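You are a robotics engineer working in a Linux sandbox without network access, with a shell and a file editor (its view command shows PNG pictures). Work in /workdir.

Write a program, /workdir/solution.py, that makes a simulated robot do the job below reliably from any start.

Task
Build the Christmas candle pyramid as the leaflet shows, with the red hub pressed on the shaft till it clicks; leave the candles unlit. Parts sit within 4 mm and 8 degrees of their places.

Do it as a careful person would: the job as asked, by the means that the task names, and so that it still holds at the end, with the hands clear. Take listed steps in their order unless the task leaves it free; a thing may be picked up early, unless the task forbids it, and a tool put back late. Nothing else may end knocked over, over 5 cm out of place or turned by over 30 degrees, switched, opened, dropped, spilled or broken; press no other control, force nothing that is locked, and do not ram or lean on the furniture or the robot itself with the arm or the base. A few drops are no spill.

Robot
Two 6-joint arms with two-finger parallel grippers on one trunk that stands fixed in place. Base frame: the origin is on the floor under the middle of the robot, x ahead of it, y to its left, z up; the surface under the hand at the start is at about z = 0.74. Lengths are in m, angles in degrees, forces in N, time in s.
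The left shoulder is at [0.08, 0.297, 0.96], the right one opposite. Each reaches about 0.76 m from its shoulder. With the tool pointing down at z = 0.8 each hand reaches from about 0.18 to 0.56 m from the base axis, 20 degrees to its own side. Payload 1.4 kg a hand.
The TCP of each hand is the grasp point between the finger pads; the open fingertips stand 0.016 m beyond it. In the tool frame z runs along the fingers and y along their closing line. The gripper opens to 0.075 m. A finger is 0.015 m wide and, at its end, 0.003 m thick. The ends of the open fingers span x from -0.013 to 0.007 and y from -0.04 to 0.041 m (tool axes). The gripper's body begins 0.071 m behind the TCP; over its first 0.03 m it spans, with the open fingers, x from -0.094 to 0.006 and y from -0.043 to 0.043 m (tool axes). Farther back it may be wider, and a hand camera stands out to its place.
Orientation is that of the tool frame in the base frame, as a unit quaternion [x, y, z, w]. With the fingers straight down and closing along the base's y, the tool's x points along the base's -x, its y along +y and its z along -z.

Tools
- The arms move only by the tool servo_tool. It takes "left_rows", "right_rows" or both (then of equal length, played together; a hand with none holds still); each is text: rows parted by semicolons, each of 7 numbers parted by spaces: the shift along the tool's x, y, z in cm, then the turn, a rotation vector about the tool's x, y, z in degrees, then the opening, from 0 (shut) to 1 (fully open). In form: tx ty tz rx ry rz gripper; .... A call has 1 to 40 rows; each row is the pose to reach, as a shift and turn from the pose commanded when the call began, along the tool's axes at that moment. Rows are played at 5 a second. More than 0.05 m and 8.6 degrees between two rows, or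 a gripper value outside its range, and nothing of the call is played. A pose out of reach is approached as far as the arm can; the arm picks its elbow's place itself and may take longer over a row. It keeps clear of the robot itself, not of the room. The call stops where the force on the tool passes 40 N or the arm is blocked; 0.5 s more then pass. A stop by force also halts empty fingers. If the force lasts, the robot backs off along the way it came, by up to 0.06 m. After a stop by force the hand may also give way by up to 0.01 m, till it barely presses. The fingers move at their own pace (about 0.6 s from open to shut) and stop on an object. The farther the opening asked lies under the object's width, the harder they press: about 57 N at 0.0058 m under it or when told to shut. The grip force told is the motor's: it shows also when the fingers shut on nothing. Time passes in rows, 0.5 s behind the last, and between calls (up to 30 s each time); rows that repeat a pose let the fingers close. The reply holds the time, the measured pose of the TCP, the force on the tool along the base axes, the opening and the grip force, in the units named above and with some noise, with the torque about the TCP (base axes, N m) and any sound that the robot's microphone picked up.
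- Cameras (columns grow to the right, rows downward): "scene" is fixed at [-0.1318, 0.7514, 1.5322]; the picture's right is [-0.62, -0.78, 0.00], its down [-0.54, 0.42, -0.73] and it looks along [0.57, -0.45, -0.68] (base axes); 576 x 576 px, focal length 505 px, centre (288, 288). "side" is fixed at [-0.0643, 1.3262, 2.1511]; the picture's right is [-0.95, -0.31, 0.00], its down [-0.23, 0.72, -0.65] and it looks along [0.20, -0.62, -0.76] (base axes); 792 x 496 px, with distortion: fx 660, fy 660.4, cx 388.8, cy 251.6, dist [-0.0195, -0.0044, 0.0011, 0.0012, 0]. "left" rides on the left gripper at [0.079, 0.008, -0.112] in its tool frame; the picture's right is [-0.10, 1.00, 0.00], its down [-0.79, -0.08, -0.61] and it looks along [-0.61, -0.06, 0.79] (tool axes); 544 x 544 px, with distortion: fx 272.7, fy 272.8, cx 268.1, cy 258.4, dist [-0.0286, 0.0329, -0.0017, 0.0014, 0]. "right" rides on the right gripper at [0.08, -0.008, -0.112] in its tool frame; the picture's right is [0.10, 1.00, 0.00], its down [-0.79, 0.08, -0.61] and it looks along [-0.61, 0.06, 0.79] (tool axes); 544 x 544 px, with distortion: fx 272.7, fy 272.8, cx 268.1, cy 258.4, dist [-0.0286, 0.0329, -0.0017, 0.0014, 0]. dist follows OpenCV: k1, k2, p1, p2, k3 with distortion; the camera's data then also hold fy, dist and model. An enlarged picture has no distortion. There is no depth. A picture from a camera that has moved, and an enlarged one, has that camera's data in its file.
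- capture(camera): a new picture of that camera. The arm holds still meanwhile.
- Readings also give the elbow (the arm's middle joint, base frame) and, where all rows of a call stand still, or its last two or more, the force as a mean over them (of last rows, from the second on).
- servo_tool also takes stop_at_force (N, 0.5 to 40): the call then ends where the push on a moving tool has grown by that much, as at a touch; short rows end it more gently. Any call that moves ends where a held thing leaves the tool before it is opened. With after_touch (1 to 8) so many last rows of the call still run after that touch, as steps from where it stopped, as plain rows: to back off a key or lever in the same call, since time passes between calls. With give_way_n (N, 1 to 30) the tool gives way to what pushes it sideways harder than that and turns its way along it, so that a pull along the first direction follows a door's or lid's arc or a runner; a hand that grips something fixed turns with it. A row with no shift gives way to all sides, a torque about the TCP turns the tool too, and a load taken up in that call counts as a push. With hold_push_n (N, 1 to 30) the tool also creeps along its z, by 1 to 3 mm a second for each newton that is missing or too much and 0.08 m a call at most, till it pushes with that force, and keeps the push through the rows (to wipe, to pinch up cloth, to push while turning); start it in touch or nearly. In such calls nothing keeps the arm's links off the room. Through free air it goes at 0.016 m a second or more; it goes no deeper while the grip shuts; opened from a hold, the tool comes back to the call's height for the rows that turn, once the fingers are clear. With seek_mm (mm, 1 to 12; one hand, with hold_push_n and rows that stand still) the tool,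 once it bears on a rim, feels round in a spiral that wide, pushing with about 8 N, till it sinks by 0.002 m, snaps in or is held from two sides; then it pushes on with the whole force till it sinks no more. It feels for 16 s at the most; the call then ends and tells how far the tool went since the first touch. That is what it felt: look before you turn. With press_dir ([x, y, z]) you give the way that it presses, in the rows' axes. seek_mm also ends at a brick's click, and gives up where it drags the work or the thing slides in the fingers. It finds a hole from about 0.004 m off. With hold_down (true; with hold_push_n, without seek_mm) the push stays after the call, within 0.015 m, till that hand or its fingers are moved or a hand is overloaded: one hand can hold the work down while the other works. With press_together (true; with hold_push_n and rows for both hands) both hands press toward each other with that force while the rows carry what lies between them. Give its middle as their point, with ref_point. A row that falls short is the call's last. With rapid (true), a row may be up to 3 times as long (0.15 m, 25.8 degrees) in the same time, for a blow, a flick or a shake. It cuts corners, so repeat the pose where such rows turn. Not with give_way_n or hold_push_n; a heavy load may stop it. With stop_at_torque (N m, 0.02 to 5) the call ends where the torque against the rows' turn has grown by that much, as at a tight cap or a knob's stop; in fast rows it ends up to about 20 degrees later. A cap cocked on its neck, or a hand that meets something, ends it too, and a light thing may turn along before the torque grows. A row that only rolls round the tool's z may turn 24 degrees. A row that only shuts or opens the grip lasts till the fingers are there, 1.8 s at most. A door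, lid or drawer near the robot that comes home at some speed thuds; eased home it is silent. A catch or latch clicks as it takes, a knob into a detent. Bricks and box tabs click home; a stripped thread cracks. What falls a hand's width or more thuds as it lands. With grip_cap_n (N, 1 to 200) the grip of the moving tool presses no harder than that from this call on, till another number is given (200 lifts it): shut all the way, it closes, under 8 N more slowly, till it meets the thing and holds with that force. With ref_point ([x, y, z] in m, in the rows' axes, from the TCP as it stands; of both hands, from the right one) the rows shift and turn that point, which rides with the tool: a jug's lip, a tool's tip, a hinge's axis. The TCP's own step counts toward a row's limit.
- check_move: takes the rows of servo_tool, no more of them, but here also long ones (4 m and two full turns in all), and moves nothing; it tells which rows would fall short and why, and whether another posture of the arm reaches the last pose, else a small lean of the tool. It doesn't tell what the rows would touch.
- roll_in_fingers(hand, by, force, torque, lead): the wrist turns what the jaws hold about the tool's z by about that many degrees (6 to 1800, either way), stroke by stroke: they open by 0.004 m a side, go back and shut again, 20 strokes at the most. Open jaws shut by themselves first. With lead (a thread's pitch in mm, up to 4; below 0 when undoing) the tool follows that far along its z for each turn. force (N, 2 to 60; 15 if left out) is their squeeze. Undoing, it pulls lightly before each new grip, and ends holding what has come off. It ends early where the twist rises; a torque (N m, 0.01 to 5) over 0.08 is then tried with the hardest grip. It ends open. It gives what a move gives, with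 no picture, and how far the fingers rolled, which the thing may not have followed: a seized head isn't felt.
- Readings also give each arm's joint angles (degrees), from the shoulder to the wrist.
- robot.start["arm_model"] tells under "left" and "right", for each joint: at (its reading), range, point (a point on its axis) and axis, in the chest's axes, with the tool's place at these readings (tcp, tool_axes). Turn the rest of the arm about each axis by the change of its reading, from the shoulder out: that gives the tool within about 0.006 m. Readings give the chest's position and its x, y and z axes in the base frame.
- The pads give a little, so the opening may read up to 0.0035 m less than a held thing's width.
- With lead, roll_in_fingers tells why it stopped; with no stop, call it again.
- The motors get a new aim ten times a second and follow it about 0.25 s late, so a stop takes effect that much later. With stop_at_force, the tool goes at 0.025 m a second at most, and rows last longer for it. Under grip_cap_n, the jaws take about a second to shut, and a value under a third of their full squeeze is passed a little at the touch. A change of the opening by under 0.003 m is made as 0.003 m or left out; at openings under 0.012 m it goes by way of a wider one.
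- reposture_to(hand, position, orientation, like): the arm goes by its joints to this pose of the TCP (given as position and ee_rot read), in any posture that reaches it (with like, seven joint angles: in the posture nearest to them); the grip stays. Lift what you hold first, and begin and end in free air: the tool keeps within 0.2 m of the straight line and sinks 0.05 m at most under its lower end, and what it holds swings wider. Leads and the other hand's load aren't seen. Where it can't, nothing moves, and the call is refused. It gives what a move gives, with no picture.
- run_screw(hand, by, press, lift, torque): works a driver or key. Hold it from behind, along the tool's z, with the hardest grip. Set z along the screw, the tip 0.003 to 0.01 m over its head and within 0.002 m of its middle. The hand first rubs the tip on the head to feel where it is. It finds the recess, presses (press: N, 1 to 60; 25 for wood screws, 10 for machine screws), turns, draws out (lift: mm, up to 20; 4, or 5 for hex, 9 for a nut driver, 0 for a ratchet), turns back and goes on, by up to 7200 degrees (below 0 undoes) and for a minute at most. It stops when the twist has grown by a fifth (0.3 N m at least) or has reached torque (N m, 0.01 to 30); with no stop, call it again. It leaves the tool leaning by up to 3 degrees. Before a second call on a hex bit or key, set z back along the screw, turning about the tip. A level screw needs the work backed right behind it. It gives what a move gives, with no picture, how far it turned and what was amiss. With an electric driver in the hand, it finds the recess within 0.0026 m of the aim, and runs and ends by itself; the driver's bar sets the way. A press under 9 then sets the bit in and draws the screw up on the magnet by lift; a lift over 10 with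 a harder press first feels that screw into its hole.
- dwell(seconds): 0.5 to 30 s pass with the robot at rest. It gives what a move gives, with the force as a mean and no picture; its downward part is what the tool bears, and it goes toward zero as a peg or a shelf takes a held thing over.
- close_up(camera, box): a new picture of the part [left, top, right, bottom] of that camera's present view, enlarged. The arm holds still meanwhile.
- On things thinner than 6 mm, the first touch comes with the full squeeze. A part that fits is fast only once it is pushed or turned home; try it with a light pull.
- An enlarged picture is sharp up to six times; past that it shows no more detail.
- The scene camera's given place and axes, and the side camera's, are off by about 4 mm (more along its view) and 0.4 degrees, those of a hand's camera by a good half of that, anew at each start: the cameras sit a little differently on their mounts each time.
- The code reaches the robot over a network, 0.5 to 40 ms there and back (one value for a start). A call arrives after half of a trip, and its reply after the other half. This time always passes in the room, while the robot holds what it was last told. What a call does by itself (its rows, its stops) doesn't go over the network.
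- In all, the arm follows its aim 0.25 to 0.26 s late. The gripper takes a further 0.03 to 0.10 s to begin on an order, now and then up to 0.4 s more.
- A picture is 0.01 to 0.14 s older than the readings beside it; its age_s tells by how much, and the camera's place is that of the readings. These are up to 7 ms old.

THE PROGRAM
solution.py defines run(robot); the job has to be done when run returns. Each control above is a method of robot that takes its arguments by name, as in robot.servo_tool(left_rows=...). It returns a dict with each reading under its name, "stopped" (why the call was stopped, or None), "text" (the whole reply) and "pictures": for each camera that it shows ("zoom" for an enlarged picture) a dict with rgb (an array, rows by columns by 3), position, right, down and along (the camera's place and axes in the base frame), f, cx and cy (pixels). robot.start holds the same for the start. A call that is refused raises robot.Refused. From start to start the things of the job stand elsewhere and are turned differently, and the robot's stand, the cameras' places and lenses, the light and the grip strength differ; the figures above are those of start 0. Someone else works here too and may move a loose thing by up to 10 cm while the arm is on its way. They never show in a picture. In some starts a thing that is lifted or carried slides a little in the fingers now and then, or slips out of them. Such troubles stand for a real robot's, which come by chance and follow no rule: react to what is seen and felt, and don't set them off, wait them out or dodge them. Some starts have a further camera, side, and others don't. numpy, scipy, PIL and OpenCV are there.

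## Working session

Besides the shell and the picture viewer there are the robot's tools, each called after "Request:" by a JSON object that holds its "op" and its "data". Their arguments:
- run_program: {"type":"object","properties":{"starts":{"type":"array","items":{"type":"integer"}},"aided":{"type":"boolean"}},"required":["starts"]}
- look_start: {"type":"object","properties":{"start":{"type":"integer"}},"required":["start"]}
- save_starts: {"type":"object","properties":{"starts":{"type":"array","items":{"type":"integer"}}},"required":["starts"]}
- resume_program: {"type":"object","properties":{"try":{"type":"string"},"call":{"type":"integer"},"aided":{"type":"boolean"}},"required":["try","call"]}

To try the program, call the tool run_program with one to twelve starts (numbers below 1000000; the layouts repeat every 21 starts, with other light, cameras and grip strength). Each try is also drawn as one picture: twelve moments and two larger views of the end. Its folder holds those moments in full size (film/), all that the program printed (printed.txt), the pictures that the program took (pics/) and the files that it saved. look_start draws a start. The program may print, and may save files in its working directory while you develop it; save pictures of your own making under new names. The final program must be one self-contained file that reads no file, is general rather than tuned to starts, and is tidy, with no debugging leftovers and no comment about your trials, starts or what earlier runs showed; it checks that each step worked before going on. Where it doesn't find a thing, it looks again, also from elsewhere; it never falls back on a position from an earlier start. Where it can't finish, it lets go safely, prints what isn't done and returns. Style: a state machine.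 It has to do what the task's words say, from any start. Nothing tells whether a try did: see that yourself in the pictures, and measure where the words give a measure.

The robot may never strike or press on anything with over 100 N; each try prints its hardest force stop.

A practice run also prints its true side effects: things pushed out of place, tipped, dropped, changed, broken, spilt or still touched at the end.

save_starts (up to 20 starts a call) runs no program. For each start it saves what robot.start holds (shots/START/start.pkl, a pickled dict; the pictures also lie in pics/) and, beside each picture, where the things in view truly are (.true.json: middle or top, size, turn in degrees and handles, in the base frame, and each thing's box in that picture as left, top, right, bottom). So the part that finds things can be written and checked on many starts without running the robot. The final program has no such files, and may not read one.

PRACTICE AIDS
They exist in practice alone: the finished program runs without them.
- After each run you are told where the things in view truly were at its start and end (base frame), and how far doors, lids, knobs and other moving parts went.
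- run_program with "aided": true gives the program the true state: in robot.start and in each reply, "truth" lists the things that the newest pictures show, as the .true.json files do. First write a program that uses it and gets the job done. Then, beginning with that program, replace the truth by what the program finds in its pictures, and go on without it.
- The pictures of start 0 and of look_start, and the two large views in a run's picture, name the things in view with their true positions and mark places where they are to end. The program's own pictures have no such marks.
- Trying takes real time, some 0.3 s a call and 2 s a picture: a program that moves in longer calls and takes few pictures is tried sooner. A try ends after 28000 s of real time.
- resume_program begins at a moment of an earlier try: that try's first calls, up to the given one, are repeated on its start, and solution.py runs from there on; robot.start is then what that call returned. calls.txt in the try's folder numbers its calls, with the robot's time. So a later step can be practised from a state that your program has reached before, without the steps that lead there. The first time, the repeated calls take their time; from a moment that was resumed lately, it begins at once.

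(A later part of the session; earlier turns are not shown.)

```bash
cd /workdir && cat src/i_grips.py
```

```text
# ---------------------------------------------------------------------------------------------
# Choosing grips: which hand takes a part how, and whether it has to be handed over on the way.
# Scores are lengths, about the room that a grip leaves; 0 or less means that it won't do.
# ---------------------------------------------------------------------------------------------

BACK_OFF = 35 * MM
TAKE_GAP, LEAVE_GAP = 16 * MM, 9 * MM
GOOD = 4.5 * MM
MOST_PUSH = 30
SCORE = operator.attrgetter('score')
Grip = collections.namedtuple('Grip', 'arm G width opening score index')
Route = collections.namedtuple('Route', 'score thing grips posture turn')
NO_ROUTE = Route(0, None, [], None, 0)


def softened(scores):
    """Keeps poor scores in their order and above 0."""
    return 0.7 * MM * np.logaddexp(0, scores / (0.7 * MM))


def rate(space, T, openings, lift, watch=None, least=1.5 * MM):
    """Scores hand poses by reach and clearance, there, backed off and lifted. The camera should see watch."""
    arm = space.arm
    q, room = arm.angles(np.array([T, T @ pose((0, 0, -BACK_OFF)), shifted(T, EZ * lift)]))
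    room, lean = room.min(0), np.arccos(np.clip(-T[:, 2, 2], -1, 1))
    fine = room > 0.04
    if watch is not None:
        seen = apply(inv(T @ arm.camera.local), watch)
        fine &= (np.abs(seen[:, :2]) < 0.8 * seen[:, 2:]).all(1)
    clear = np.where(fine, 9 * MM, least)
    for opening, stage in itertools.product(np.unique(openings[fine]), q):
        i = np.flatnonzero((openings == opening) & (clear > least))
        clear[i] = np.minimum(clear[i], space.clearance(stage[i], opening))
    comfort = 4 * np.minimum(room / 0.25, 1) - 5 * np.maximum(lean - 45 * DEG, 0) - 2 * np.abs(q[0, :, 4]) ** 2
    return np.where(clear > least, softened(clear + comfort * MM), 0)


def both(a, b):
    return np.where(np.minimum(a, b) > 0, np.minimum(a, b) * 0.8 + (a + b) * 0.1, 0)


def less(scores, costs):
    return np.where(scores > 0, softened(scores - costs), 0)


def buried(world, thing):
    """Whether lifting the thing would lift another."""
    skins = [apply(other.T, other.shape.skin) for other in world.things if other is not thing and other not in thing.chain()]
    points = apply(inv(shifted(thing.T, np.outer((10, 18, 26), EZ) * MM)), np.vstack(skins))
    return thing.shape.distance(points).min() < -0.5 * MM


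def grip_of(arm, kind, scores, i, gap=TAKE_GAP):
    return Grip(arm, kind.grasps[i], kind.widths[i], kind.widths[i] + gap, scores[i], i)


def sample_grips(arm, kind, scores, count, rng, gap=TAKE_GAP):
    """Some varied grips, the better ones the likelier."""
    scores = less(scores, kind.costs)
    order = np.argsort(-(scores / (1.5 * MM) + rng.gumbel(size=len(scores))))
    return [grip_of(arm, kind, scores, i, gap) for i in order[scores[order] > 0][:count]]


class Meetings:
    """Finds postures in which one hand can take a thing from the other."""

    def __init__(self, world, thing):
        self.world, self.thing = world, thing
        self.spaces = {arm: world.space(arm, [thing], alone=True) for arm in world.arms}
        self.offers = {}
        for arm in world.arms:
            side = np.sign(arm.root[1])
            axes = tool_axes(*(grid.ravel() * DEG for grid in np.meshgrid(
                -side * np.arange(-30, 121, 30), np.arange(0, 101, 20), np.arange(-120, 121, 30))))
            nearest = max(0.34, inv(arm.stand)[0, 3] - 0.19)
            spots = vec(*itertools.product((nearest, nearest + 0.07), (-0.06, 0.06), (0.85, 0.92, 0.99)))
            T = (arm.stand @ pose(spots[:, None], axes)).reshape(-1, 4, 4)
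            q, room = arm.angles(T)
            self.offers[arm] = T[room > 0.15], q[room > 0.15], room[room > 0.15]

    def apart(self, a, b):
        """The gap between the hands, the second on its way in."""
        points = hand_points(a.arm, a.width + LEAVE_GAP, 'skin')
        ways = [inv(b.G @ pose((0, 0, -b_back))) @ a.G @ pose((0, 0, -a_back))
                for a_back, b_back in ((0, 0), (0.015, 0), (0, 0.015), (BACK_OFF, 0), (0, BACK_OFF))]
        return hand_distance(b.arm, apply(np.float32(ways), np.float32(points)), b.opening).min()

    def find(self, a, b):
        """The score and the posture of the giver, for the giver's grip a and the taker's b."""
        apart = self.apart(a, b)
        if apart < 5 * MM:
            return 0, None
        T, q, room = self.offers[a.arm]
        taker = T @ inv(a.G) @ b.G
        r, other_room = b.arm.angles(np.array([taker, taker @ pose((0, 0, -BACK_OFF))]))
        room = np.minimum(room, other_room.min(0))
        merit = np.minimum(room, 0.3) - 0.1 * (q[:, 4] ** 2 + r[0, :, 4] ** 2) - 0.5 * T[:, 2, 3] - 0.05 * (T[:, 2, 2] + taker[:, 2, 2])
        order = np.argsort(-merit)
        order = order[room[order] > 0.1][:36]
        for i in np.array_split(order, 3) if len(order) else ():
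            mine, theirs = a.arm.balls_at(q[i]), b.arm.balls_at(r[0, i])
            clear = np.min([
                self.spaces[a.arm].clearance(q[i], a.width + LEAVE_GAP, (self.thing.shape, inv(a.G))),
                self.spaces[b.arm].clearance(r[0, i], b.opening),
                self.spaces[b.arm].clearance(r[1, i], b.opening),
                (norm(mine[:, :, None] - theirs[:, None]) - LINK_RADII[:, None] - LINK_RADII).min((1, 2), initial=1) - 25 * MM], 0)
            if (clear > 13 * MM).any():
                best = i[np.argmax(clear > 13 * MM)]
                return min(apart - 2 * MM, 9 * MM) + 4 * MM * min(room[best] / 0.25, 1), q[best]
        return 0, None


class Router:
    """Finds the grips that bring one of some like things into one of some seats.
    The seats come round to the hand if the pivot, which carries them, is first turned.
    In a tight place the fingers open less, and may graze what lies beside the thing."""

    def __init__(self, world, things, seats, pivot, tight=False):
        self.gap, self.least = (LEAVE_GAP, -1.5 * MM) if tight else (TAKE_GAP, 1.5 * MM)
        self.world, self.things, self.seats, self.pivot = world, things, seats, pivot
        self.kind, self.holder = things[0].kind, world.holder(things[0])
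        self.taking, self.leaving = functools.cache(self.taking), functools.cache(self.leaving)

    def taking(self, arm, thing):
        """A score for each of the kind's grasps, to pick the thing up."""
        kind, space = self.kind, self.world.space(arm, [thing], alone=True)
        return rate(space, thing.T @ kind.grasps, kind.widths + self.gap, 25 * MM, least=self.least)

    def placing(self, arm, G, widths, turn):
        """Scores for grasps at each of the seats."""
        before = self.pivot.local
        self.pivot.local = before @ pose(rotation=rz(turn))
        space = self.world.space(arm, self.things if len(self.things) == 1 else [], alone=True)
        scores = np.array([rate(space, seat.T @ G, widths + LEAVE_GAP, seat.depth + seat.rise, seat.T[:3, 3]) for seat in self.seats])
        self.pivot.local = before
        return less(scores, (1.5 + abs(turn)) * MM if turn else 0)

    def leaving(self, arm, turn):
        """A score for each of the kind's grasps, to put the thing into the best of the seats."""
        kind = self.kind
        alike = self.placing(arm, kind.grasps, kind.widths, turn).max(0).reshape(-1, len(kind.likes), len(kind.spins) // len(kind.likes))
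        return np.broadcast_to(alike.max(1, keepdims=True), alike.shape).ravel()

    def seating(self, turn):
        """For the thing in the hand: the best score, its seat and the hand's pose there."""
        G = self.kind.likes @ inv(self.holder.held.local)
        scores = self.placing(self.holder, G, np.full(len(G), self.holder.width), turn)
        k, i = np.unravel_index((scores * self.world.rng.uniform(0.97, 1, scores.shape)).argmax(), scores.shape)
        return scores[k, i], self.seats[k], self.seats[k].T @ G[i]

    def direct(self, turns):
        """The best route in one hand."""
        if self.holder:
            return max((Route(self.seating(turn)[0], self.holder.held, [], None, turn) for turn in turns), key=SCORE)
        best = NO_ROUTE
        for arm, thing, turn in itertools.product(self.world.arms, self.things, turns):
            if self.taking(arm, thing).any():
                scores = less(both(self.taking(arm, thing), self.leaving(arm, turn)), self.kind.costs)
                i = (scores * self.world.rng.uniform(0.95 if not thing.failures else 0.6, 1, len(scores))).argmax()
                best = max(best, Route(scores[i], thing, [grip_of(arm, self.kind, scores, i, self.gap)], None, turn), key=SCORE)
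        return best

    def passing(self, passes, turns):
        """The best route with so many passes from hand to hand. Its posture is the giver's at the first."""
        world, kind, holder, best = self.world, self.kind, self.holder, NO_ROUTE
        for thing, first in itertools.product(self.things, [holder] if holder else world.arms):
            if best.score > GOOD or not (holder or self.taking(first, thing).any()):
                continue
            meetings, last = Meetings(world, thing), world.other(first) if passes % 2 else first
            ends = np.array([self.leaving(last, turn) for turn in turns])
            givers = ([Grip(first, inv(thing.local), first.width, None, 13 * MM, None)] if holder else
                      sample_grips(first, kind, self.taking(first, thing), 12, world.rng, self.gap))
            takers = sample_grips(last, kind, ends.max(0), 150 if holder and passes == 1 else 16, world.rng)
            middles = sample_grips(world.other(first), kind, np.full(len(kind.grasps), 13 * MM), 150, world.rng)
            known = {}
            for chain in sorted(itertools.product(givers, *[middles] * (passes - 1), takers), key=lambda chain: -min(map(SCORE, chain))):
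                score = min(map(SCORE, chain))
                if best.score and score <= best.score + 0.7 * MM:
                    break
                for a, b in zip(chain, chain[1:]):
                    if score > best.score:
                        if (id(a), id(b)) not in known:
                            known[id(a), id(b)] = meetings.find(a, b)
                        score = min(score, known[id(a), id(b)][0])
                if score > best.score:
                    best = Route(score, thing, chain, known[id(chain[0]), id(chain[1])][1], turns[ends[:, chain[-1].index].argmax()])
        return best

    def best(self, turns, good):
        """The simplest route that is good enough, or else the best."""
        best = NO_ROUTE
        for passes, some in itertools.product((0, 1, 2), ([0.0], turns)):
            if len(some) and best.score < max(good - passes * MM, 1e-6):
                best = max(best, self.passing(passes, some) if passes else self.direct(some), key=SCORE)
        return best


def steering(carrier, turn, shift):
    """The motion that turns a carrier about its upright axis and shifts it."""
    return shifted(turned(pose(), rz(turn), carrier.T[:3, 3]), shift)


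def stroke(world, handles, carrier, turn, shift):
    """The handle and the grip on it that take a free hand farthest through such a motion, and the share that they do."""
    best = (0, 0, None, None)
    count = math.ceil(max(abs(turn) / SPIN, norm(shift) / (10 * MM)))
    for handle, arm in itertools.product(handles, [arm for arm in world.arms if not arm.held]):
        if best[:2] > (1, GOOD):
            break
        kind = handle.kind
        T, costs = handle.T @ kind.grasps, 2 * kind.costs
        scores = rate(world.space(arm, [handle], alone=True), T, kind.widths + TAKE_GAP, 0)
        space = world.space(arm, world.riders(carrier), alone=True)
        for k in range(1, count + 1):
            i = np.flatnonzero(scores > 3 * MM)
            if len(i):
                moved = steering(carrier, turn * k / count, shift * k / count) @ T[i]
                scores[i] = np.minimum(scores[i], rate(space, moved, kind.widths[i] + LEAVE_GAP, 0))
                j = np.argmax(np.where(scores > 3 * MM, scores * world.rng.uniform(0.9, 1, len(scores)) - costs, -1))
                if scores[j] > 3 * MM and (k / count, scores[j] - costs[j]) > best[:2]:
                    best = k / count, scores[j] - costs[j], handle, grip_of(arm, kind, scores, j)
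    return best[2], best[3], best[0]


def pressing_grip(world, thing):
    """The grip on a thing's best hold in which a push down bends the soft wrist least."""
    kind, best = thing.kind, (0, None)
    for arm in world.arms:
        T = thing.T @ kind.grasps
        scores = rate(world.space(arm, [thing], alone=True), T, kind.widths + TAKE_GAP, 0)
        for i in np.flatnonzero((scores > 0) & (kind.widths == kind.widths[0])):
            q = arm.angles(T[i])[0]
            lead = arm.lead(q, -EZ * MOST_PUSH)
            if arm.angles(arm.pose_at(q + lead))[1] > 0:
                merit = softened(scores[i]) ** 0.3 / (norm(lead[3:]) + 4 * DEG)
                best = max(best, (merit, grip_of(arm, kind, scores, i)), key=operator.itemgetter(0))
    return best[1]


def resting_pose(world, arm):
    """A pose of the hand in which the held thing lies as low as it can, just above a free spot of the tray,
    and would roll along the table rather than off it."""
    thing, space = arm.held, world.space(arm, alone=True)
    axes = tool_axes(*(grid.ravel() * DEG for grid in np.meshgrid(np.arange(-90, 91, 30), np.arange(-15, 76, 10), np.arange(-90, 91, 45))))
    turns = pose(rotation=axes) @ thing.local
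    lowest, middle = apply(turns, thing.shape.corners)[..., 2].min(1), apply(turns, thing.shape.centre)
    spots = vec(*itertools.product(np.arange(-160, 41, 25), np.arange(-320, 321, 32), [2])) * MM
    openness = np.minimum(norm(spots[:, None, :2] - thinned(space.cloud, 10 * MM)[:, :2]).min(1) - thing.shape.radius, 40 * MM)
    spots, openness = (column[np.argsort(-openness)[:60]] for column in (spots, openness))
    T = pose(spots[:, None] - with_z(middle[:, :2], 0) - np.outer(lowest, EZ), axes).reshape(-1, 4, 4)
    q, room = arm.angles(np.array([T, shifted(T, EZ * 20 * MM), T @ pose((0, 0, -BACK_OFF))]))
    rolling = 12 * MM * np.abs(turns[:, 1, 2]) + 0.1 * np.abs(spots[:, :1] + 60 * MM)
    cost = (middle[:, 2] - lowest - 0.3 * openness[:, None] + rolling).ravel() + 5 * MM * T[:, 2, 2] + 2 * MM / np.maximum(room.min(0), 1e-3)
    order = np.argsort(cost)
    for some in np.array_split(order[room.min(0)[order] > 0.05][:3000], 100):
        some = some[space.clearance(q[0, some], arm.width + LEAVE_GAP) > 2 * MM]
        some = some[space.clearance(q[1, some], arm.width, arm.load()) > 12 * MM]
        if len(some):
            return T[some[0]]
    raise NoWay('no free spot on the tray')
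```

```bash
cd /workdir && cat src/j_hands.py
```

```text
# ---------------------------------------------------------------------------------------------
# Handling: each step is aimed and checked through the hands' cameras.
# ---------------------------------------------------------------------------------------------

HOVER = 5 * MM


class Lost(Exception):
    """A thing is not where it was believed to be."""

    def __init__(self, thing):
        super().__init__('the %s is not where it was' % thing.kind.name)
        self.thing = thing


def resting(scale):
    """How a thing may slide and turn on what it lies on."""
    return spread(vec(1, 1, 0.2) * scale, vec(0.15, 0.15, 1) * scale)


def in_hand(thing, scale):
    """How a thing may shift and swing between the pads, in the tool's axes."""
    lever = np.eye(6)
    lever[:3, 3:] = np.cross(thing.local[:3, 3], np.eye(3))
    return lever @ spread(vec(2, 0.5, 2) * scale, vec(1.5, 4, 1.5) * scale) @ lever.T


def play(thing, scale):
    """How a thing may have moved, and each of the parts that carry it."""
    noises = {}
    for part in thing.chain():
        if isinstance(part, Thing):
            if part.parent is None:
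                noises[part] = resting(scale) if part.kind.holds else spread(vec(1, 1, 0) * scale, vec(0, 0, 0.6) * scale)
            elif isinstance(part.parent, Thing):
                noises[part] = spread(vec(0.3, 0.3, 0.15) * scale, vec(0.6, 0.6, 2) * scale)
            else:
                noises[part] = in_hand(part, scale / 2)
    return noises


def stirred(T, radius, count):
    """Poses on a level spiral out from T, and T again."""
    return [shifted(T, polar(radius * math.sqrt(k / count), k * 1.1)) for k in range(count + 1)] + [T]


class Hands:
    def __init__(self, world):
        self.world = world

    def sight(self, eyes, things, scale, reaches, spot=None, wide=2, least=0.42):
        """Measures things, and what carries them, in enlarged pictures of a spot from each of the eyes and whole
        ones from so many of them. Where they fit badly, it searches wider. Raises Lost for one that isn't there."""
        spot = spot or (things[0].middle, things[0].shape.radius * 1.15 + 5 * MM)
        views = [arm.snap() for arm in eyes[:wide]] + [arm.snap(*spot) for arm in eyes]

        def attempt(scale, reaches):
            fit = self.world.match(eyes, views, {part: noise for thing in things for part, noise in play(thing, scale).items()}, reaches)
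            shares = [share * (count >= 20) if count >= 40 or thing is things[0] else 1
                      for thing in things for share, count in [fit.support(thing)]]
            return min(shares), things[np.argmin(shares)], fit

        share, weakest, fit = attempt(scale, reaches)
        if share < 0.62:
            wider = attempt(7, (20, 12, 6, *reaches[-2:]))
            if wider[0] > max(share + 0.12, 0.55):
                share, weakest, fit = wider
        if share < least:
            raise Lost(weakest)
        self.world.accept(fit)
        return views

    def face(self, thing, views):
        """Finds out which way the snowman faces, or which side of a paddle is up."""
        solids = [solid for solid in self.world.solids() if solid is not thing]
        if thing.kind.name == 'snowman':
            thing.facing = respin(thing, thing.facing + spin_scores(thing.T, thing.shape.spots, views, solids + [thing]))
            log('   facing', '%.1f' % thing.facing.max(), '%.1f' % thing.facing[12:-12].max(), 'yaw %.0f' % (yaw_of(thing.T) / DEG))
        elif thing.shape.flat:
            own, twin = twins(Frame(thing.T, None, thing.shape))
            merits = [refine(frame, views, solids, 1, (4, 2, 1.2))[1] for frame in (own, twin)]
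            log('   twin', np.array(merits))
            if merits[1] > merits[0] + 1:
                thing.local = thing.local @ inv(thing.T) @ twin.T

    def study(self, thing):
        """Looks at the snowman from one side after another till it is clear which way it faces."""
        for k in range(4):
            if thing.facing[0] - max(thing.facing[12:-12].max(), 0) > 4:
                break
            toward = -thing.T[:3, 0] - 0.5 * EZ + self.world.rng.normal(0, 0.2 * k, 3)
            arm = self.world.go_to_see(thing.middle, 0.2, toward)
            self.face(thing, self.sight([arm], [thing], 1, (8, 4, 2, 1.2)))

    def close_on(self, thing, grip):
        """Goes to just behind the grip's pose, aims, goes in and shuts the fingers.
        Where there is little room, or a finger lands on something, it aims again from close by."""
        arm, near = grip.arm, 12 * MM
        self.world.travel(arm, arm.angles(thing.T @ grip.G @ pose((0, 0, -BACK_OFF)))[0], grip.opening)
        self.sight([arm], [thing], 2, (9, 5, 2.5, 1.2))
        arm.glide(thing.T @ grip.G @ pose((0, 0, -near)), 10 * MM)
        back, patience = near * (not thing.kind.holds or grip.opening < grip.width + TAKE_GAP - MM), 0
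        for _ in range(10):
            goal = grip.G @ pose((0, 0, -back))
            arm.hover(thing.T @ goal)
            self.sight([arm], [thing], 0.5, (4, 2, 1.2))
            miss = gap(arm.hand.T, thing.T @ goal)[:3] @ arm.hand.T[:3, :3]
            log('   grasp', 'near' if back else 'miss', miss * 1000, arm.force)
            aimed, patience = (np.abs(miss) < vec(2.2, 1.5, 2.2) * MM * (1 + patience / 5)).all(), patience + 1
            if aimed and not back:
                break
            if aimed or miss[2] > 4 * MM and not back:
                back, arm.droop = near - back, arm.droop * aimed
        arm.set_grip(0)
        log('   width', arm.width * 1000, grip.width * 1000)
        if not -5 * MM < arm.width - grip.width < 6 * MM:
            arm.set_grip(grip.opening)
            raise Lost(thing)

    def hold(self, arm, thing):
        thing.attach(arm.hand, spread(0.5, 0.5))
        arm.held, thing.seat, thing.facing = thing, None, thing.facing * 0.6

    def open(self, arm):
        arm.held = None
        arm.set_grip(arm.width + LEAVE_GAP + 2 * MM)

    def back_off(self, arm):
        arm.glide(arm.hand.T @ pose((0, 0, -BACK_OFF)), 8 * MM)

    def lift(self, arm):
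        """Raises the hand till what it holds is clear of all else."""
        T = shifted(arm.hand.T, np.outer((25, 35, 45, 55, 65), EZ) * MM)
        q, room = arm.angles(T)
        arm.glide(T[np.argmax((room > 0) & (self.world.space(arm).clearance(q, arm.width, arm.load()) > 2 * MM))], 6 * MM)

    def glance(self, arm):
        """Measures the held thing with the hand's own camera, if the fingers leave enough of it in sight."""
        if arm.width < 2 * MM:
            raise Lost(arm.held)
        try:
            self.face(arm.held, self.sight([arm], [arm.held], 2, (7, 4, 2, 1.2), least=0.6))
        except Lost:
            arm.held.covariance = arm.held.covariance + in_hand(arm.held, 1)

    def take(self, thing, grip):
        arm = grip.arm
        self.world.park(self.world.other(arm))
        self.close_on(thing, grip)
        self.hold(arm, thing)
        self.lift(arm)
        self.glance(arm)

    def hand_over(self, thing, grip, posture):
        world, taker = self.world, grip.arm
        giver = world.other(taker)
        world.park(taker)
        world.travel(giver, posture)
        self.glance(giver)
        self.close_on(thing, grip)
        self.hold(taker, thing)
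        self.open(giver)
        self.back_off(giver)
        self.glance(taker)
        world.park(giver)

    def measure(self, eyes, seat, scale, reaches, strain=0.0, wide=1):
        """How far the held thing is off a seat's axis and above its floor."""
        arm, thing = eyes[0], eyes[0].held
        spot = (seat.T[:3, 3] + EZ * seat.depth + thing.middle) / 2, max(50 * MM, 0.85 * thing.shape.radius)
        arm.strain = strain
        try:
            views = self.sight(eyes, [thing, seat.carrier], scale, reaches, spot, wide)
        finally:
            arm.strain = 0.0
        if wide > 1:
            self.face(thing, views)
        miss = seat.miss(thing)
        log('   at', (miss[:3] + EZ * seat.depth) * 1000, miss[3:] / DEG, 'short', arm.shortfall() * 1000, arm.force)
        return norm(miss[:2]), -miss[2]

    def insert(self, eyes, seat):
        """Lines the held thing up over a seat, feels for the hole and lowers the thing into it."""
        arm, thing = eyes[0], eyes[0].held

        def over(height):
            return shifted(seat.goal(thing), EZ * height) @ inv(thing.local)

        for attempt in range(8):
            for _ in range(3):
                arm.hover(over(seat.depth + HOVER))
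                if self.measure(eyes, seat, 0.5, (4, 2, 1))[0] < 2.2 * MM:
                    break
            arm.creep([over(seat.depth + MM)] + stirred(over(seat.depth - 3.5 * MM), min(1.5 + attempt / 2, 3) * MM, 6 + 2 * attempt))
            aside, height = self.measure(eyes, seat, 0.6, (4, 2, 1), 0.3)
            stalls = 0
            while height > seat.slack and stalls < 3:
                if height > seat.depth - 1.5 * MM and (aside > 1.1 * MM or stalls):
                    break
                before, push = height, 2 * stalls + 1.5 * (seat.slack < 2 * MM)
                arm.creep(stirred(over(max(height - (4 if stalls else 9) * MM, 0)), MM, 5), push)
                aside, height = self.measure(eyes, seat, 0.7, (5, 2.5, 1.2), push / 6)
                stalls += height > before - 1.5 * MM
            if height <= seat.slack:
                return
            arm.creep([shifted(arm.hand.T, EZ * (seat.depth + 2 * HOVER - height))])
        raise Blocked('it does not go in')

    def put(self, arm, seats, T):
        """Brings the held thing through some guides into the last of the seats, where the hand's pose will be T."""
        world, thing, seat = self.world, arm.held, seats[-1]
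        world.park(world.other(arm))
        mouth = seats[0].T[:3, 3] + EZ * seats[0].depth
        world.travel(arm, arm.angles(shifted(T, mouth + EZ * 15 * MM - seat.T[:3, 3]))[0])
        eyes = world.watch(arm, mouth + np.vstack([with_z(ring(12 * MM, 4), z * MM) for z in (2, 20)]), [thing])
        log('   eyes', len(eyes), [unit(mouth - eye.camera.T[:3, 3]) for eye in eyes], norm(mouth - eyes[-1].camera.T[:3, 3]))
        self.measure(eyes, seats[0], 2, (8, 4, 2, 1.2), wide=2)
        if norm(seats[0].miss(thing)[3:]) > 20 * DEG:
            return
        for stage in seats:
            self.insert(eyes, stage)
        arm.creep([arm.hand.T])
        thing.attach(seat.carrier, spread(0.8, 1.5))
        thing.seat, thing.facing = seat, thing.facing * 0.3
        self.open(arm)
        self.back_off(arm)
        self.face(thing, self.sight(eyes, [thing, seat.carrier], 1.5, (5, 2.5, 1.2)))
        log('   final', seat.miss(thing) / vec(MM, MM, MM, DEG, DEG, DEG), 'at', thing.local[:3, 3] * 1000)

    def press(self, thing, grip):
        """Presses a thing straight down, harder and harder, till it clicks."""
        arm = grip.arm
        self.world.park(self.world.other(arm))
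        self.close_on(thing, grip)
        T, clicks = arm.hand.T, arm.clicks
        T = shifted(T, EZ * min(thing.seat.miss(thing)[2], 0))
        log('   press', arm.side, 'lead', arm.lead(arm.q, -EZ * 25) / DEG, 'miss', thing.seat.miss(thing)[:3] * 1000)
        for push in np.linspace(0, MOST_PUSH, 11)[1:]:
            clicked = arm.clicks > clicks
            arm.creep([T, T], push)
            log('   push', push, 'defl', (arm.aim() - arm.reading) / DEG, 'force', arm.force, 'short', arm.shortfall() * 1000)
            if clicked or arm.clicks > clicks and arm.force[2] > 28:
                break
        arm.creep([T])
        self.open(arm)
        self.back_off(arm)
        self.sight([arm], [thing], 2, (7, 4, 2, 1.2))
        log('   pressed', thing.seat.miss(thing) / vec(MM, MM, MM, DEG, DEG, DEG), 'at', thing.local[:3, 3] * 1000, 'base', thing.chain()[-1].T[:3, 3] * 1000)

    def steer(self, handle, carrier, grip, turn, shift):
        """Turns and shifts a carrier by a handle: itself or a part that sits on it."""
        arm = grip.arm
        self.world.park(self.world.other(arm))
        self.close_on(handle, grip)
        start, parent = arm.hand.T, carrier.parent
        shares = np.linspace(0, 1, 2 + int(max(abs(turn) / (5 * DEG), norm(shift) / (5 * MM))))[1:]
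        goals, lead = np.array([steering(carrier, turn * share, shift * share) @ start for share in shares]), np.zeros(3)
        try:
            arm.follow(arm.angles(goals)[0], 8 * MM)
            for _ in range(3):
                lag = (goals[-1] - arm.hand.T)[:3, 3] * (1, 1, 0)
                log('   lag', lag * 1000, arm.force)
                if norm(lag) > 5 * MM and norm(lead + lag) < 40 * MM and arm.angles(shifted(goals[-1], lead + lag))[1] > 0:
                    lead = lead + lag
                    arm.glide(shifted(goals[-1], lead), 6 * MM)
            if lead.any():
                arm.creep([arm.hand.T])
        finally:
            motion = arm.hand.T @ inv(start)
            drift = (apply(motion, carrier.T[:3, 3]) - carrier.T[:3, 3]) * (1, 1, 0)
            T = steering(carrier, yaw_of(motion), drift * (parent is None)) @ carrier.T
            carrier.local = T if parent is None else inv(parent.T) @ T
        log('   steered', yaw_of(motion) / DEG, drift * 1000, arm.force)
        self.open(arm)
        self.back_off(arm)
        self.sight([arm], [handle], 3, (12, 7, 3.5, 1.5))

    # ----- after a trouble

    def get_free(self, trouble=None):
        """Finds out what the hands still hold. An empty one opens and backs off; then a full one rises."""
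        world, stopped = self.world, isinstance(trouble, Stopped)
        reply = world.arms[0].robot.dwell(seconds=1)
        for arm in world.arms:
            arm.take_in(reply)
            arm.droop, arm.command = np.zeros(3), arm.read_pose(reply) if stopped else arm.command
            if arm.held and (arm.width < 2 * MM or '(%s hand): the held thing left' % arm.side in str(trouble)):
                arm.held.lose()
                arm.held = None
        for arm in sorted(world.arms, key=lambda arm: bool(arm.held)):
            if not arm.held and not arm.grip:
                self.open(arm)
            with contextlib.suppress(NoWay):
                if world.space(arm).clearance(arm.q, arm.width, arm.load()) < 6 * MM:
                    self.lift(arm) if arm.held else self.back_off(arm)
            if stopped:
                arm.settle()

    def regain(self, arm):
        """Finds the held thing, however it has slid between the pads. Returns whether it did."""
        world, thing, pads = self.world, arm.held, arm.hand.T[:3, 3]
        eyes = world.watch(arm, pads + with_z(ring(25 * MM, 4), -20 * MM), [thing])
        views = world.look(eyes, pads - EZ * 0.4 * thing.shape.radius, 1.6 * thing.shape.radius, (9, 5, 2.5))[0]
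        frames = [Frame(T, None, thing.shape) for T in slid_poses(thing, views, world.rng)]
        frame, share = best_fit(frames, views, [solid for solid in world.solids() if solid is not thing], 3, (9, 5, 2.5))
        log('   regain', '%.2f' % share, gap(thing.T, frame.T) / vec(MM, MM, MM, DEG, DEG, DEG))
        if share < 0.5:
            return False
        thing.local, thing.covariance, thing.facing = inv(arm.hand.T) @ frame.T, spread(1.5, 2), thing.facing * 0.3
        return True

    def lay_down(self, arm):
        world, thing = self.world, arm.held
        world.park(world.other(arm))
        T = resting_pose(world, arm)
        world.travel(arm, arm.angles(shifted(T, EZ * 20 * MM))[0])
        arm.glide(T, 4 * MM)
        thing.unseat()
        self.open(arm)
        self.back_off(arm)
```

```bash
cd /workdir && cat src/k_job.py
```

```text
# ---------------------------------------------------------------------------------------------
# The job as a state machine. Each state is a method that returns the next state.
# ---------------------------------------------------------------------------------------------

Step = collections.namedtuple('Step', 'name seats pivot')
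MOST_STATES, MOST_TROUBLES, MOST_TROUBLES_IN_A_ROW = 700, 40, 9


class Job:
    def __init__(self, robot):
        self.robot, self.world = robot, World(robot)
        self.hands = Hands(self.world)
        self.base, self.turntable, self.snowman, self.cross, self.hub = (
            self.world.named(name)[0] for name in ('base', 'turntable', 'snowman', 'cross', 'hub'))
        base, turntable = self.base, self.turntable

        def seats(carrier, radius, angles, z, *sizes):
            return [Seat(carrier, pose(polar(radius * MM, angle * DEG, z * MM), rz(angle * DEG)), *sizes) for angle in angles]

        self.steps = [Step('turntable', seats(base, 0, [0], 6, 12), None),
                      Step('snowman', seats(turntable, 35, [180], 16, 7), turntable),
                      Step('tree', seats(turntable, 35, [60, -60], 16, 7), turntable),
                      Step('pillar', seats(base, 73.5, [45, -45, 135, -135], 8, 10), None),
                      Step('cross', seats(base, 0, [0], 133, 12, 2, 56), None),
                      Step('candle', seats(base, 85, [0, 90, -90, 180], 6, 12), base),
                      Step('hub', seats(turntable, 0, [30], 165, 15, 6), turntable),
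                      Step('paddle', seats(self.hub, 19, range(0, 360, 60), 7, 13), turntable)]
        self.step = self.route = self.trouble = self.motion = None
        self.clicked, self.shaken, self.twist, self.most_seated = False, False, 0.0, 0
        self.tries, self.troubles = collections.Counter(), 0

    def run(self, state=None):
        state = state or self.survey
        for _ in range(MOST_STATES):
            log('==', state.__name__, 'call', self.robot.n, 'cpu %.0f' % time.process_time())
            try:
                state = state()
            except Exception as trouble:
                log('!! trouble', repr(trouble), '' if isinstance(trouble, (Blocked, Lost)) else __import__('traceback').format_exc())
                self.trouble, self.troubles, self.shaken = trouble, self.troubles + 1, True
                state = self.recover if self.troubles < MOST_TROUBLES and self.may('recover', MOST_TROUBLES_IN_A_ROW) else None
            if state is None:
                break
        self.finish()

    def may(self, what, most):
        """Counts a try at something since the last part was seated. Returns whether it is allowed."""
        self.tries[what] += 1
        return self.tries[what] <= most

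    def free_seats(self, step):
        return [seat for seat in step.seats if not any(part.seat is seat for part in self.world.parts)]

    # ----- finding the parts

    def survey(self):
        """Looks over the whole kit, checks what is known of each part and searches for the others."""
        world, views = self.world, []
        left, right = world.arms
        if not world.things:
            right.glide(right.stand @ pose((0.27, -0.22, 1.02), tool_axes(0, 0)), 30 * MM)
        for arm in world.arms:
            if arm.gain is None and arm is right:
                right.anchor = left.stand @ pose(right.root)
                right.moved_to(right.reading)
            if arm.gain is None:
                world.find_tray(arm)
            else:
                arm.forget()
            stations = [(spot + world.rng.normal(0, 0.015, 2) * bool(self.troubles), slant + world.rng.normal(0, 0.15, 2) * bool(self.troubles), spin)
                        for spot, slant, spin in STATIONS[arm.side]]
            taken = world.tour(arm, stations, 0.35)
            if len(taken) < len(stations):
                world.find_tray(arm)
                taken = world.tour(arm, stations, 0.35)
            views += taken
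        unchecked = [thing for thing in world.things if not world.holder(thing)]
        for _ in range(4):
            for thing in sorted(unchecked, key=lambda thing: len(thing.chain())):
                if all(part.known for part in thing.chain()):
                    unchecked.remove(thing)
                    self.check(thing, views)
            if len(world.things) < len(world.parts):
                self.search_seats(views)
            if len(world.things) < len(world.parts):
                world.find(views, *WHOLE_KIT)
        self.shaken = False
        if len(world.things) < len(world.parts):
            raise NoWay('not in sight: ' + ', '.join(part.kind.name for part in world.parts if not part.known))
        return self.choose

    def check(self, thing, views):
        if thing is self.turntable and thing.seat:
            self.world.find_turn(thing, views)
        if not self.world.confirm(thing, thing.T, views, True):
            thing.lose()
        elif thing.seat and not self.fixed(thing) and not thing.seat.takes(thing):
            thing.unseat()

    def fixed(self, thing):
        """Whether later parts sit on the thing, and so show that it sits well."""
        if thing.kind.name == 'pillar':
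            return bool(self.cross.seat)
        return thing in (self.turntable, self.cross, self.hub) and self.clicked or len(self.world.riders(thing)) > 1

    def search_seats(self, views):
        """A part that has slipped from the fingers may have fallen into its place."""
        for step in self.steps:
            for seat in self.free_seats(step):
                part = next((part for part in self.world.named(step.name) if not part.known), None)
                if part and (seat.carrier.seat or seat.carrier is self.base and self.base.known):
                    if self.world.confirm(part, seat.T, views, False) and seat.takes(part):
                        part.attach(seat.carrier, part.covariance)
                        part.seat = seat

    # ----- the leaflet's steps

    def choose(self):
        """Takes up the first step that isn't done."""
        world, base = self.world, self.base
        seated = sum(bool(part.seat) for part in world.parts)
        if seated > self.most_seated:
            self.most_seated, self.tries = seated, collections.Counter()
        if self.shaken:
            return self.survey
        self.step = next((step for step in self.steps if self.free_seats(step)), None)
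        if self.hub.seat and not self.clicked:
            return self.press
        if self.step is None:
            return self.inspect
        if self.step.name not in ('hub', 'paddle') and not self.tries['turn'] and not world.loads():
            if abs(self.twist) > 12 * DEG and self.may('turn back', 2):
                self.motion = base, -self.twist, np.zeros(3)
                return self.steer
            if base.T[0, 3] > 18 * MM and self.may('shift', 2):
                self.motion = base, 0.0, vec(0, np.clip(base.T[1, 3], -20 * MM, 20 * MM), 0) - base.T[:3, 3] * (1, 1, 0)
                return self.steer
        return self.plan

    def router(self, tight=False):
        """The seats at the back come first, as the parts in front would be in the way."""
        world, step = self.world, self.step
        things = [thing for thing in world.named(step.name) if not thing.seat]
        things = [thing for thing in things if world.holder(thing)] or [thing for thing in things if not buried(world, thing)] or things
        seats = self.free_seats(step)
        if step.name in ('pillar', 'tree'):
            farthest = max(seat.T[0, 3] for seat in seats)
            seats = [seat for seat in seats if seat.T[0, 3] > farthest - 40 * MM]
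        return Router(world, things, seats[:1] if step.name == 'candle' else seats, step.pivot or self.base, tight)

    def plan(self):
        """Chooses how the next part gets to its seat. The longer that takes, the less it asks of a route."""
        world, step = self.world, self.step
        if step.name == 'snowman':
            self.hands.study(self.snowman)
        t0 = time.time()  # dev
        span = 0 if not step.pivot else 90 if step.pivot is self.base else 45 if step.name == 'hub' else 180
        turns = [turn * DEG for turn in range(15 - span, span, 15) if turn]
        good = GOOD - max(self.tries['pass'] + self.tries['turn'] - 2, 0) * MM
        route = self.router().best(turns, good)
        if route.score < 2 * MM and not world.loads():
            route = max(route, self.router(tight=True).best(turns, good), key=SCORE)
        log('   route', step.name, '%.1f' % (route.score * 1000), [(g.arm.side, round(math.acos(-g.G[2, 2]) / DEG), np.round(apply(g.G, (-.003, 0, .006)) * 1000)) for g in route.grips], 'turn %.0f' % (route.turn / DEG), '%.1fs' % (time.time() - t0))
        if not route.score:
            raise NoWay('no grip brings the %s to its place' % step.name)
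        self.route = route
        if route.turn:
            self.tries['turn'] += 1
            self.motion = step.pivot, route.turn, np.zeros(3)
            return self.steer
        return self.take if not world.holder(route.thing) else self.hand_over if route.grips else self.put

    def steer(self):
        """Turns the rotor or the base, or shifts the base, stroke by stroke."""
        world = self.world
        carrier, turn, shift = self.motion
        handles = world.riders(self.hub) if carrier is self.turntable and self.clicked else [carrier]
        handle, grip, share = stroke(world, handles, carrier, turn, shift)
        if not grip:
            raise NoWay('the %s cannot be moved' % carrier.kind.name)
        log('   stroke', carrier.kind.name, handle.kind.name, grip.arm.side, 'lean %.0f' % (math.acos(-grip.G[2, 2]) / DEG), 'at', grip.G[:3, 3] * 1000, '%.0f' % (turn / DEG), shift * 1000, 'share %.2f' % share, '%.1f' % (grip.score * 1000))
        before = carrier.T
        self.hands.steer(handle, carrier, grip, turn * share, shift * share)
        moved = gap(before, carrier.T)
        log('   moved', moved[:3] * 1000, moved[3:] / DEG)
        self.twist += moved[5] * (carrier is self.base)
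        self.motion = carrier, turn and turn - moved[5], shift * (1 - share)
        more = abs(self.motion[1]) > 7 * DEG or share < 1 and np.any(shift)
        return self.steer if more and self.may('stroke', 12) else self.plan if world.loads() else self.choose

    def take(self):
        self.hands.take(self.route.thing, self.route.grips[0])
        return self.plan

    def hand_over(self):
        self.tries['pass'] += 1
        self.hands.hand_over(self.route.thing, self.route.grips[1], self.route.posture)
        return self.plan

    def put(self):
        """The cross slides down the shaft, over its shoulder, before it meets the pillars."""
        thing, guides = self.route.thing, []
        arm = self.world.holder(thing)
        score, seat, T = self.router().seating(0.0)
        log('   put', arm.side, 'lean %.0f' % (math.acos(-T[2, 2]) / DEG), seat.T[:3, 3] * 1000, '%.1f' % (score * 1000))
        if thing is self.cross:
            axes = (inv(self.turntable.T) @ seat.T)[:3, :3]
            guides = [Seat(self.turntable, pose(EZ * z * MM, axes), 8, 5.5) for z in (172, 156)]
        clicks = arm.clicks
        self.hands.put(arm, guides + [seat], T)
        self.clicked |= thing is self.hub and arm.clicks > clicks
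        return self.plan if arm.held else self.verify

    def verify(self):
        """A part that doesn't sit well is taken out and put in again."""
        thing = self.route.thing
        if thing is self.snowman:
            self.hands.study(thing)
        if not thing.seat.takes(thing) and not (thing is self.hub and self.clicked) and self.may('again', 4):
            thing.unseat()
        return self.choose

    def press(self):
        grip = pressing_grip(self.world, self.hub)
        if not grip or not self.may('press', 4):
            raise NoWay('the hub cannot be pressed home')
        clicks = grip.arm.clicks
        try:
            self.hands.press(self.hub, grip)
        finally:
            self.clicked = grip.arm.clicks > clicks
        self.clicked |= self.tries['press'] > 1 and self.hub.seat.miss(self.hub)[2] > -0.7 * MM
        return self.choose

    def inspect(self):
        """Brings the snowman to the front and looks everything over once more."""
        turn = -yaw_of(self.turntable.local)
        if abs(turn) > 5 * DEG and self.may('front', 3):
            self.motion = self.turntable, turn, np.zeros(3)
            return self.steer
        return self.survey if self.may('inspect', 1) else None

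    # ----- troubles and the end

    def recover(self):
        """Frees the hands. A part that is still in one is kept, unless it can't be made out or fails again and again."""
        self.hands.get_free(self.trouble)
        if self.route:
            self.route.thing.failures += 1
        for arm in self.world.arms:
            if arm.held:
                if not self.hands.regain(arm) or not arm.held.failures % 4:
                    return self.lay_down
                if not isinstance(self.trouble, Lost) or self.trouble.thing is arm.held:
                    return self.plan
        return self.survey

    def lay_down(self):
        self.hands.lay_down(next(arm for arm in self.world.arms if arm.held))
        return self.survey

    def finish(self):
        """Empties the hands, takes them away and tells what isn't done."""
        for arm in self.world.arms:
            if arm.held:
                    self.hands.lay_down(arm)
            for arm in self.world.arms:
                arm.held = None
            self.hands.get_free(self.trouble)
        for arm in self.world.arms:
                self.world.park(arm)
        undone = ['%s (%d)' % (step.name, len(self.free_seats(step))) for step in self.steps if self.free_seats(step)]
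        undone += ['pressing the hub'] * (not self.clicked)
        print('Not done: %s. Last trouble: %s.' % (', '.join(undone), self.trouble) if undone else 'The pyramid is built.')


def run(robot):
    Job(robot).run()
```

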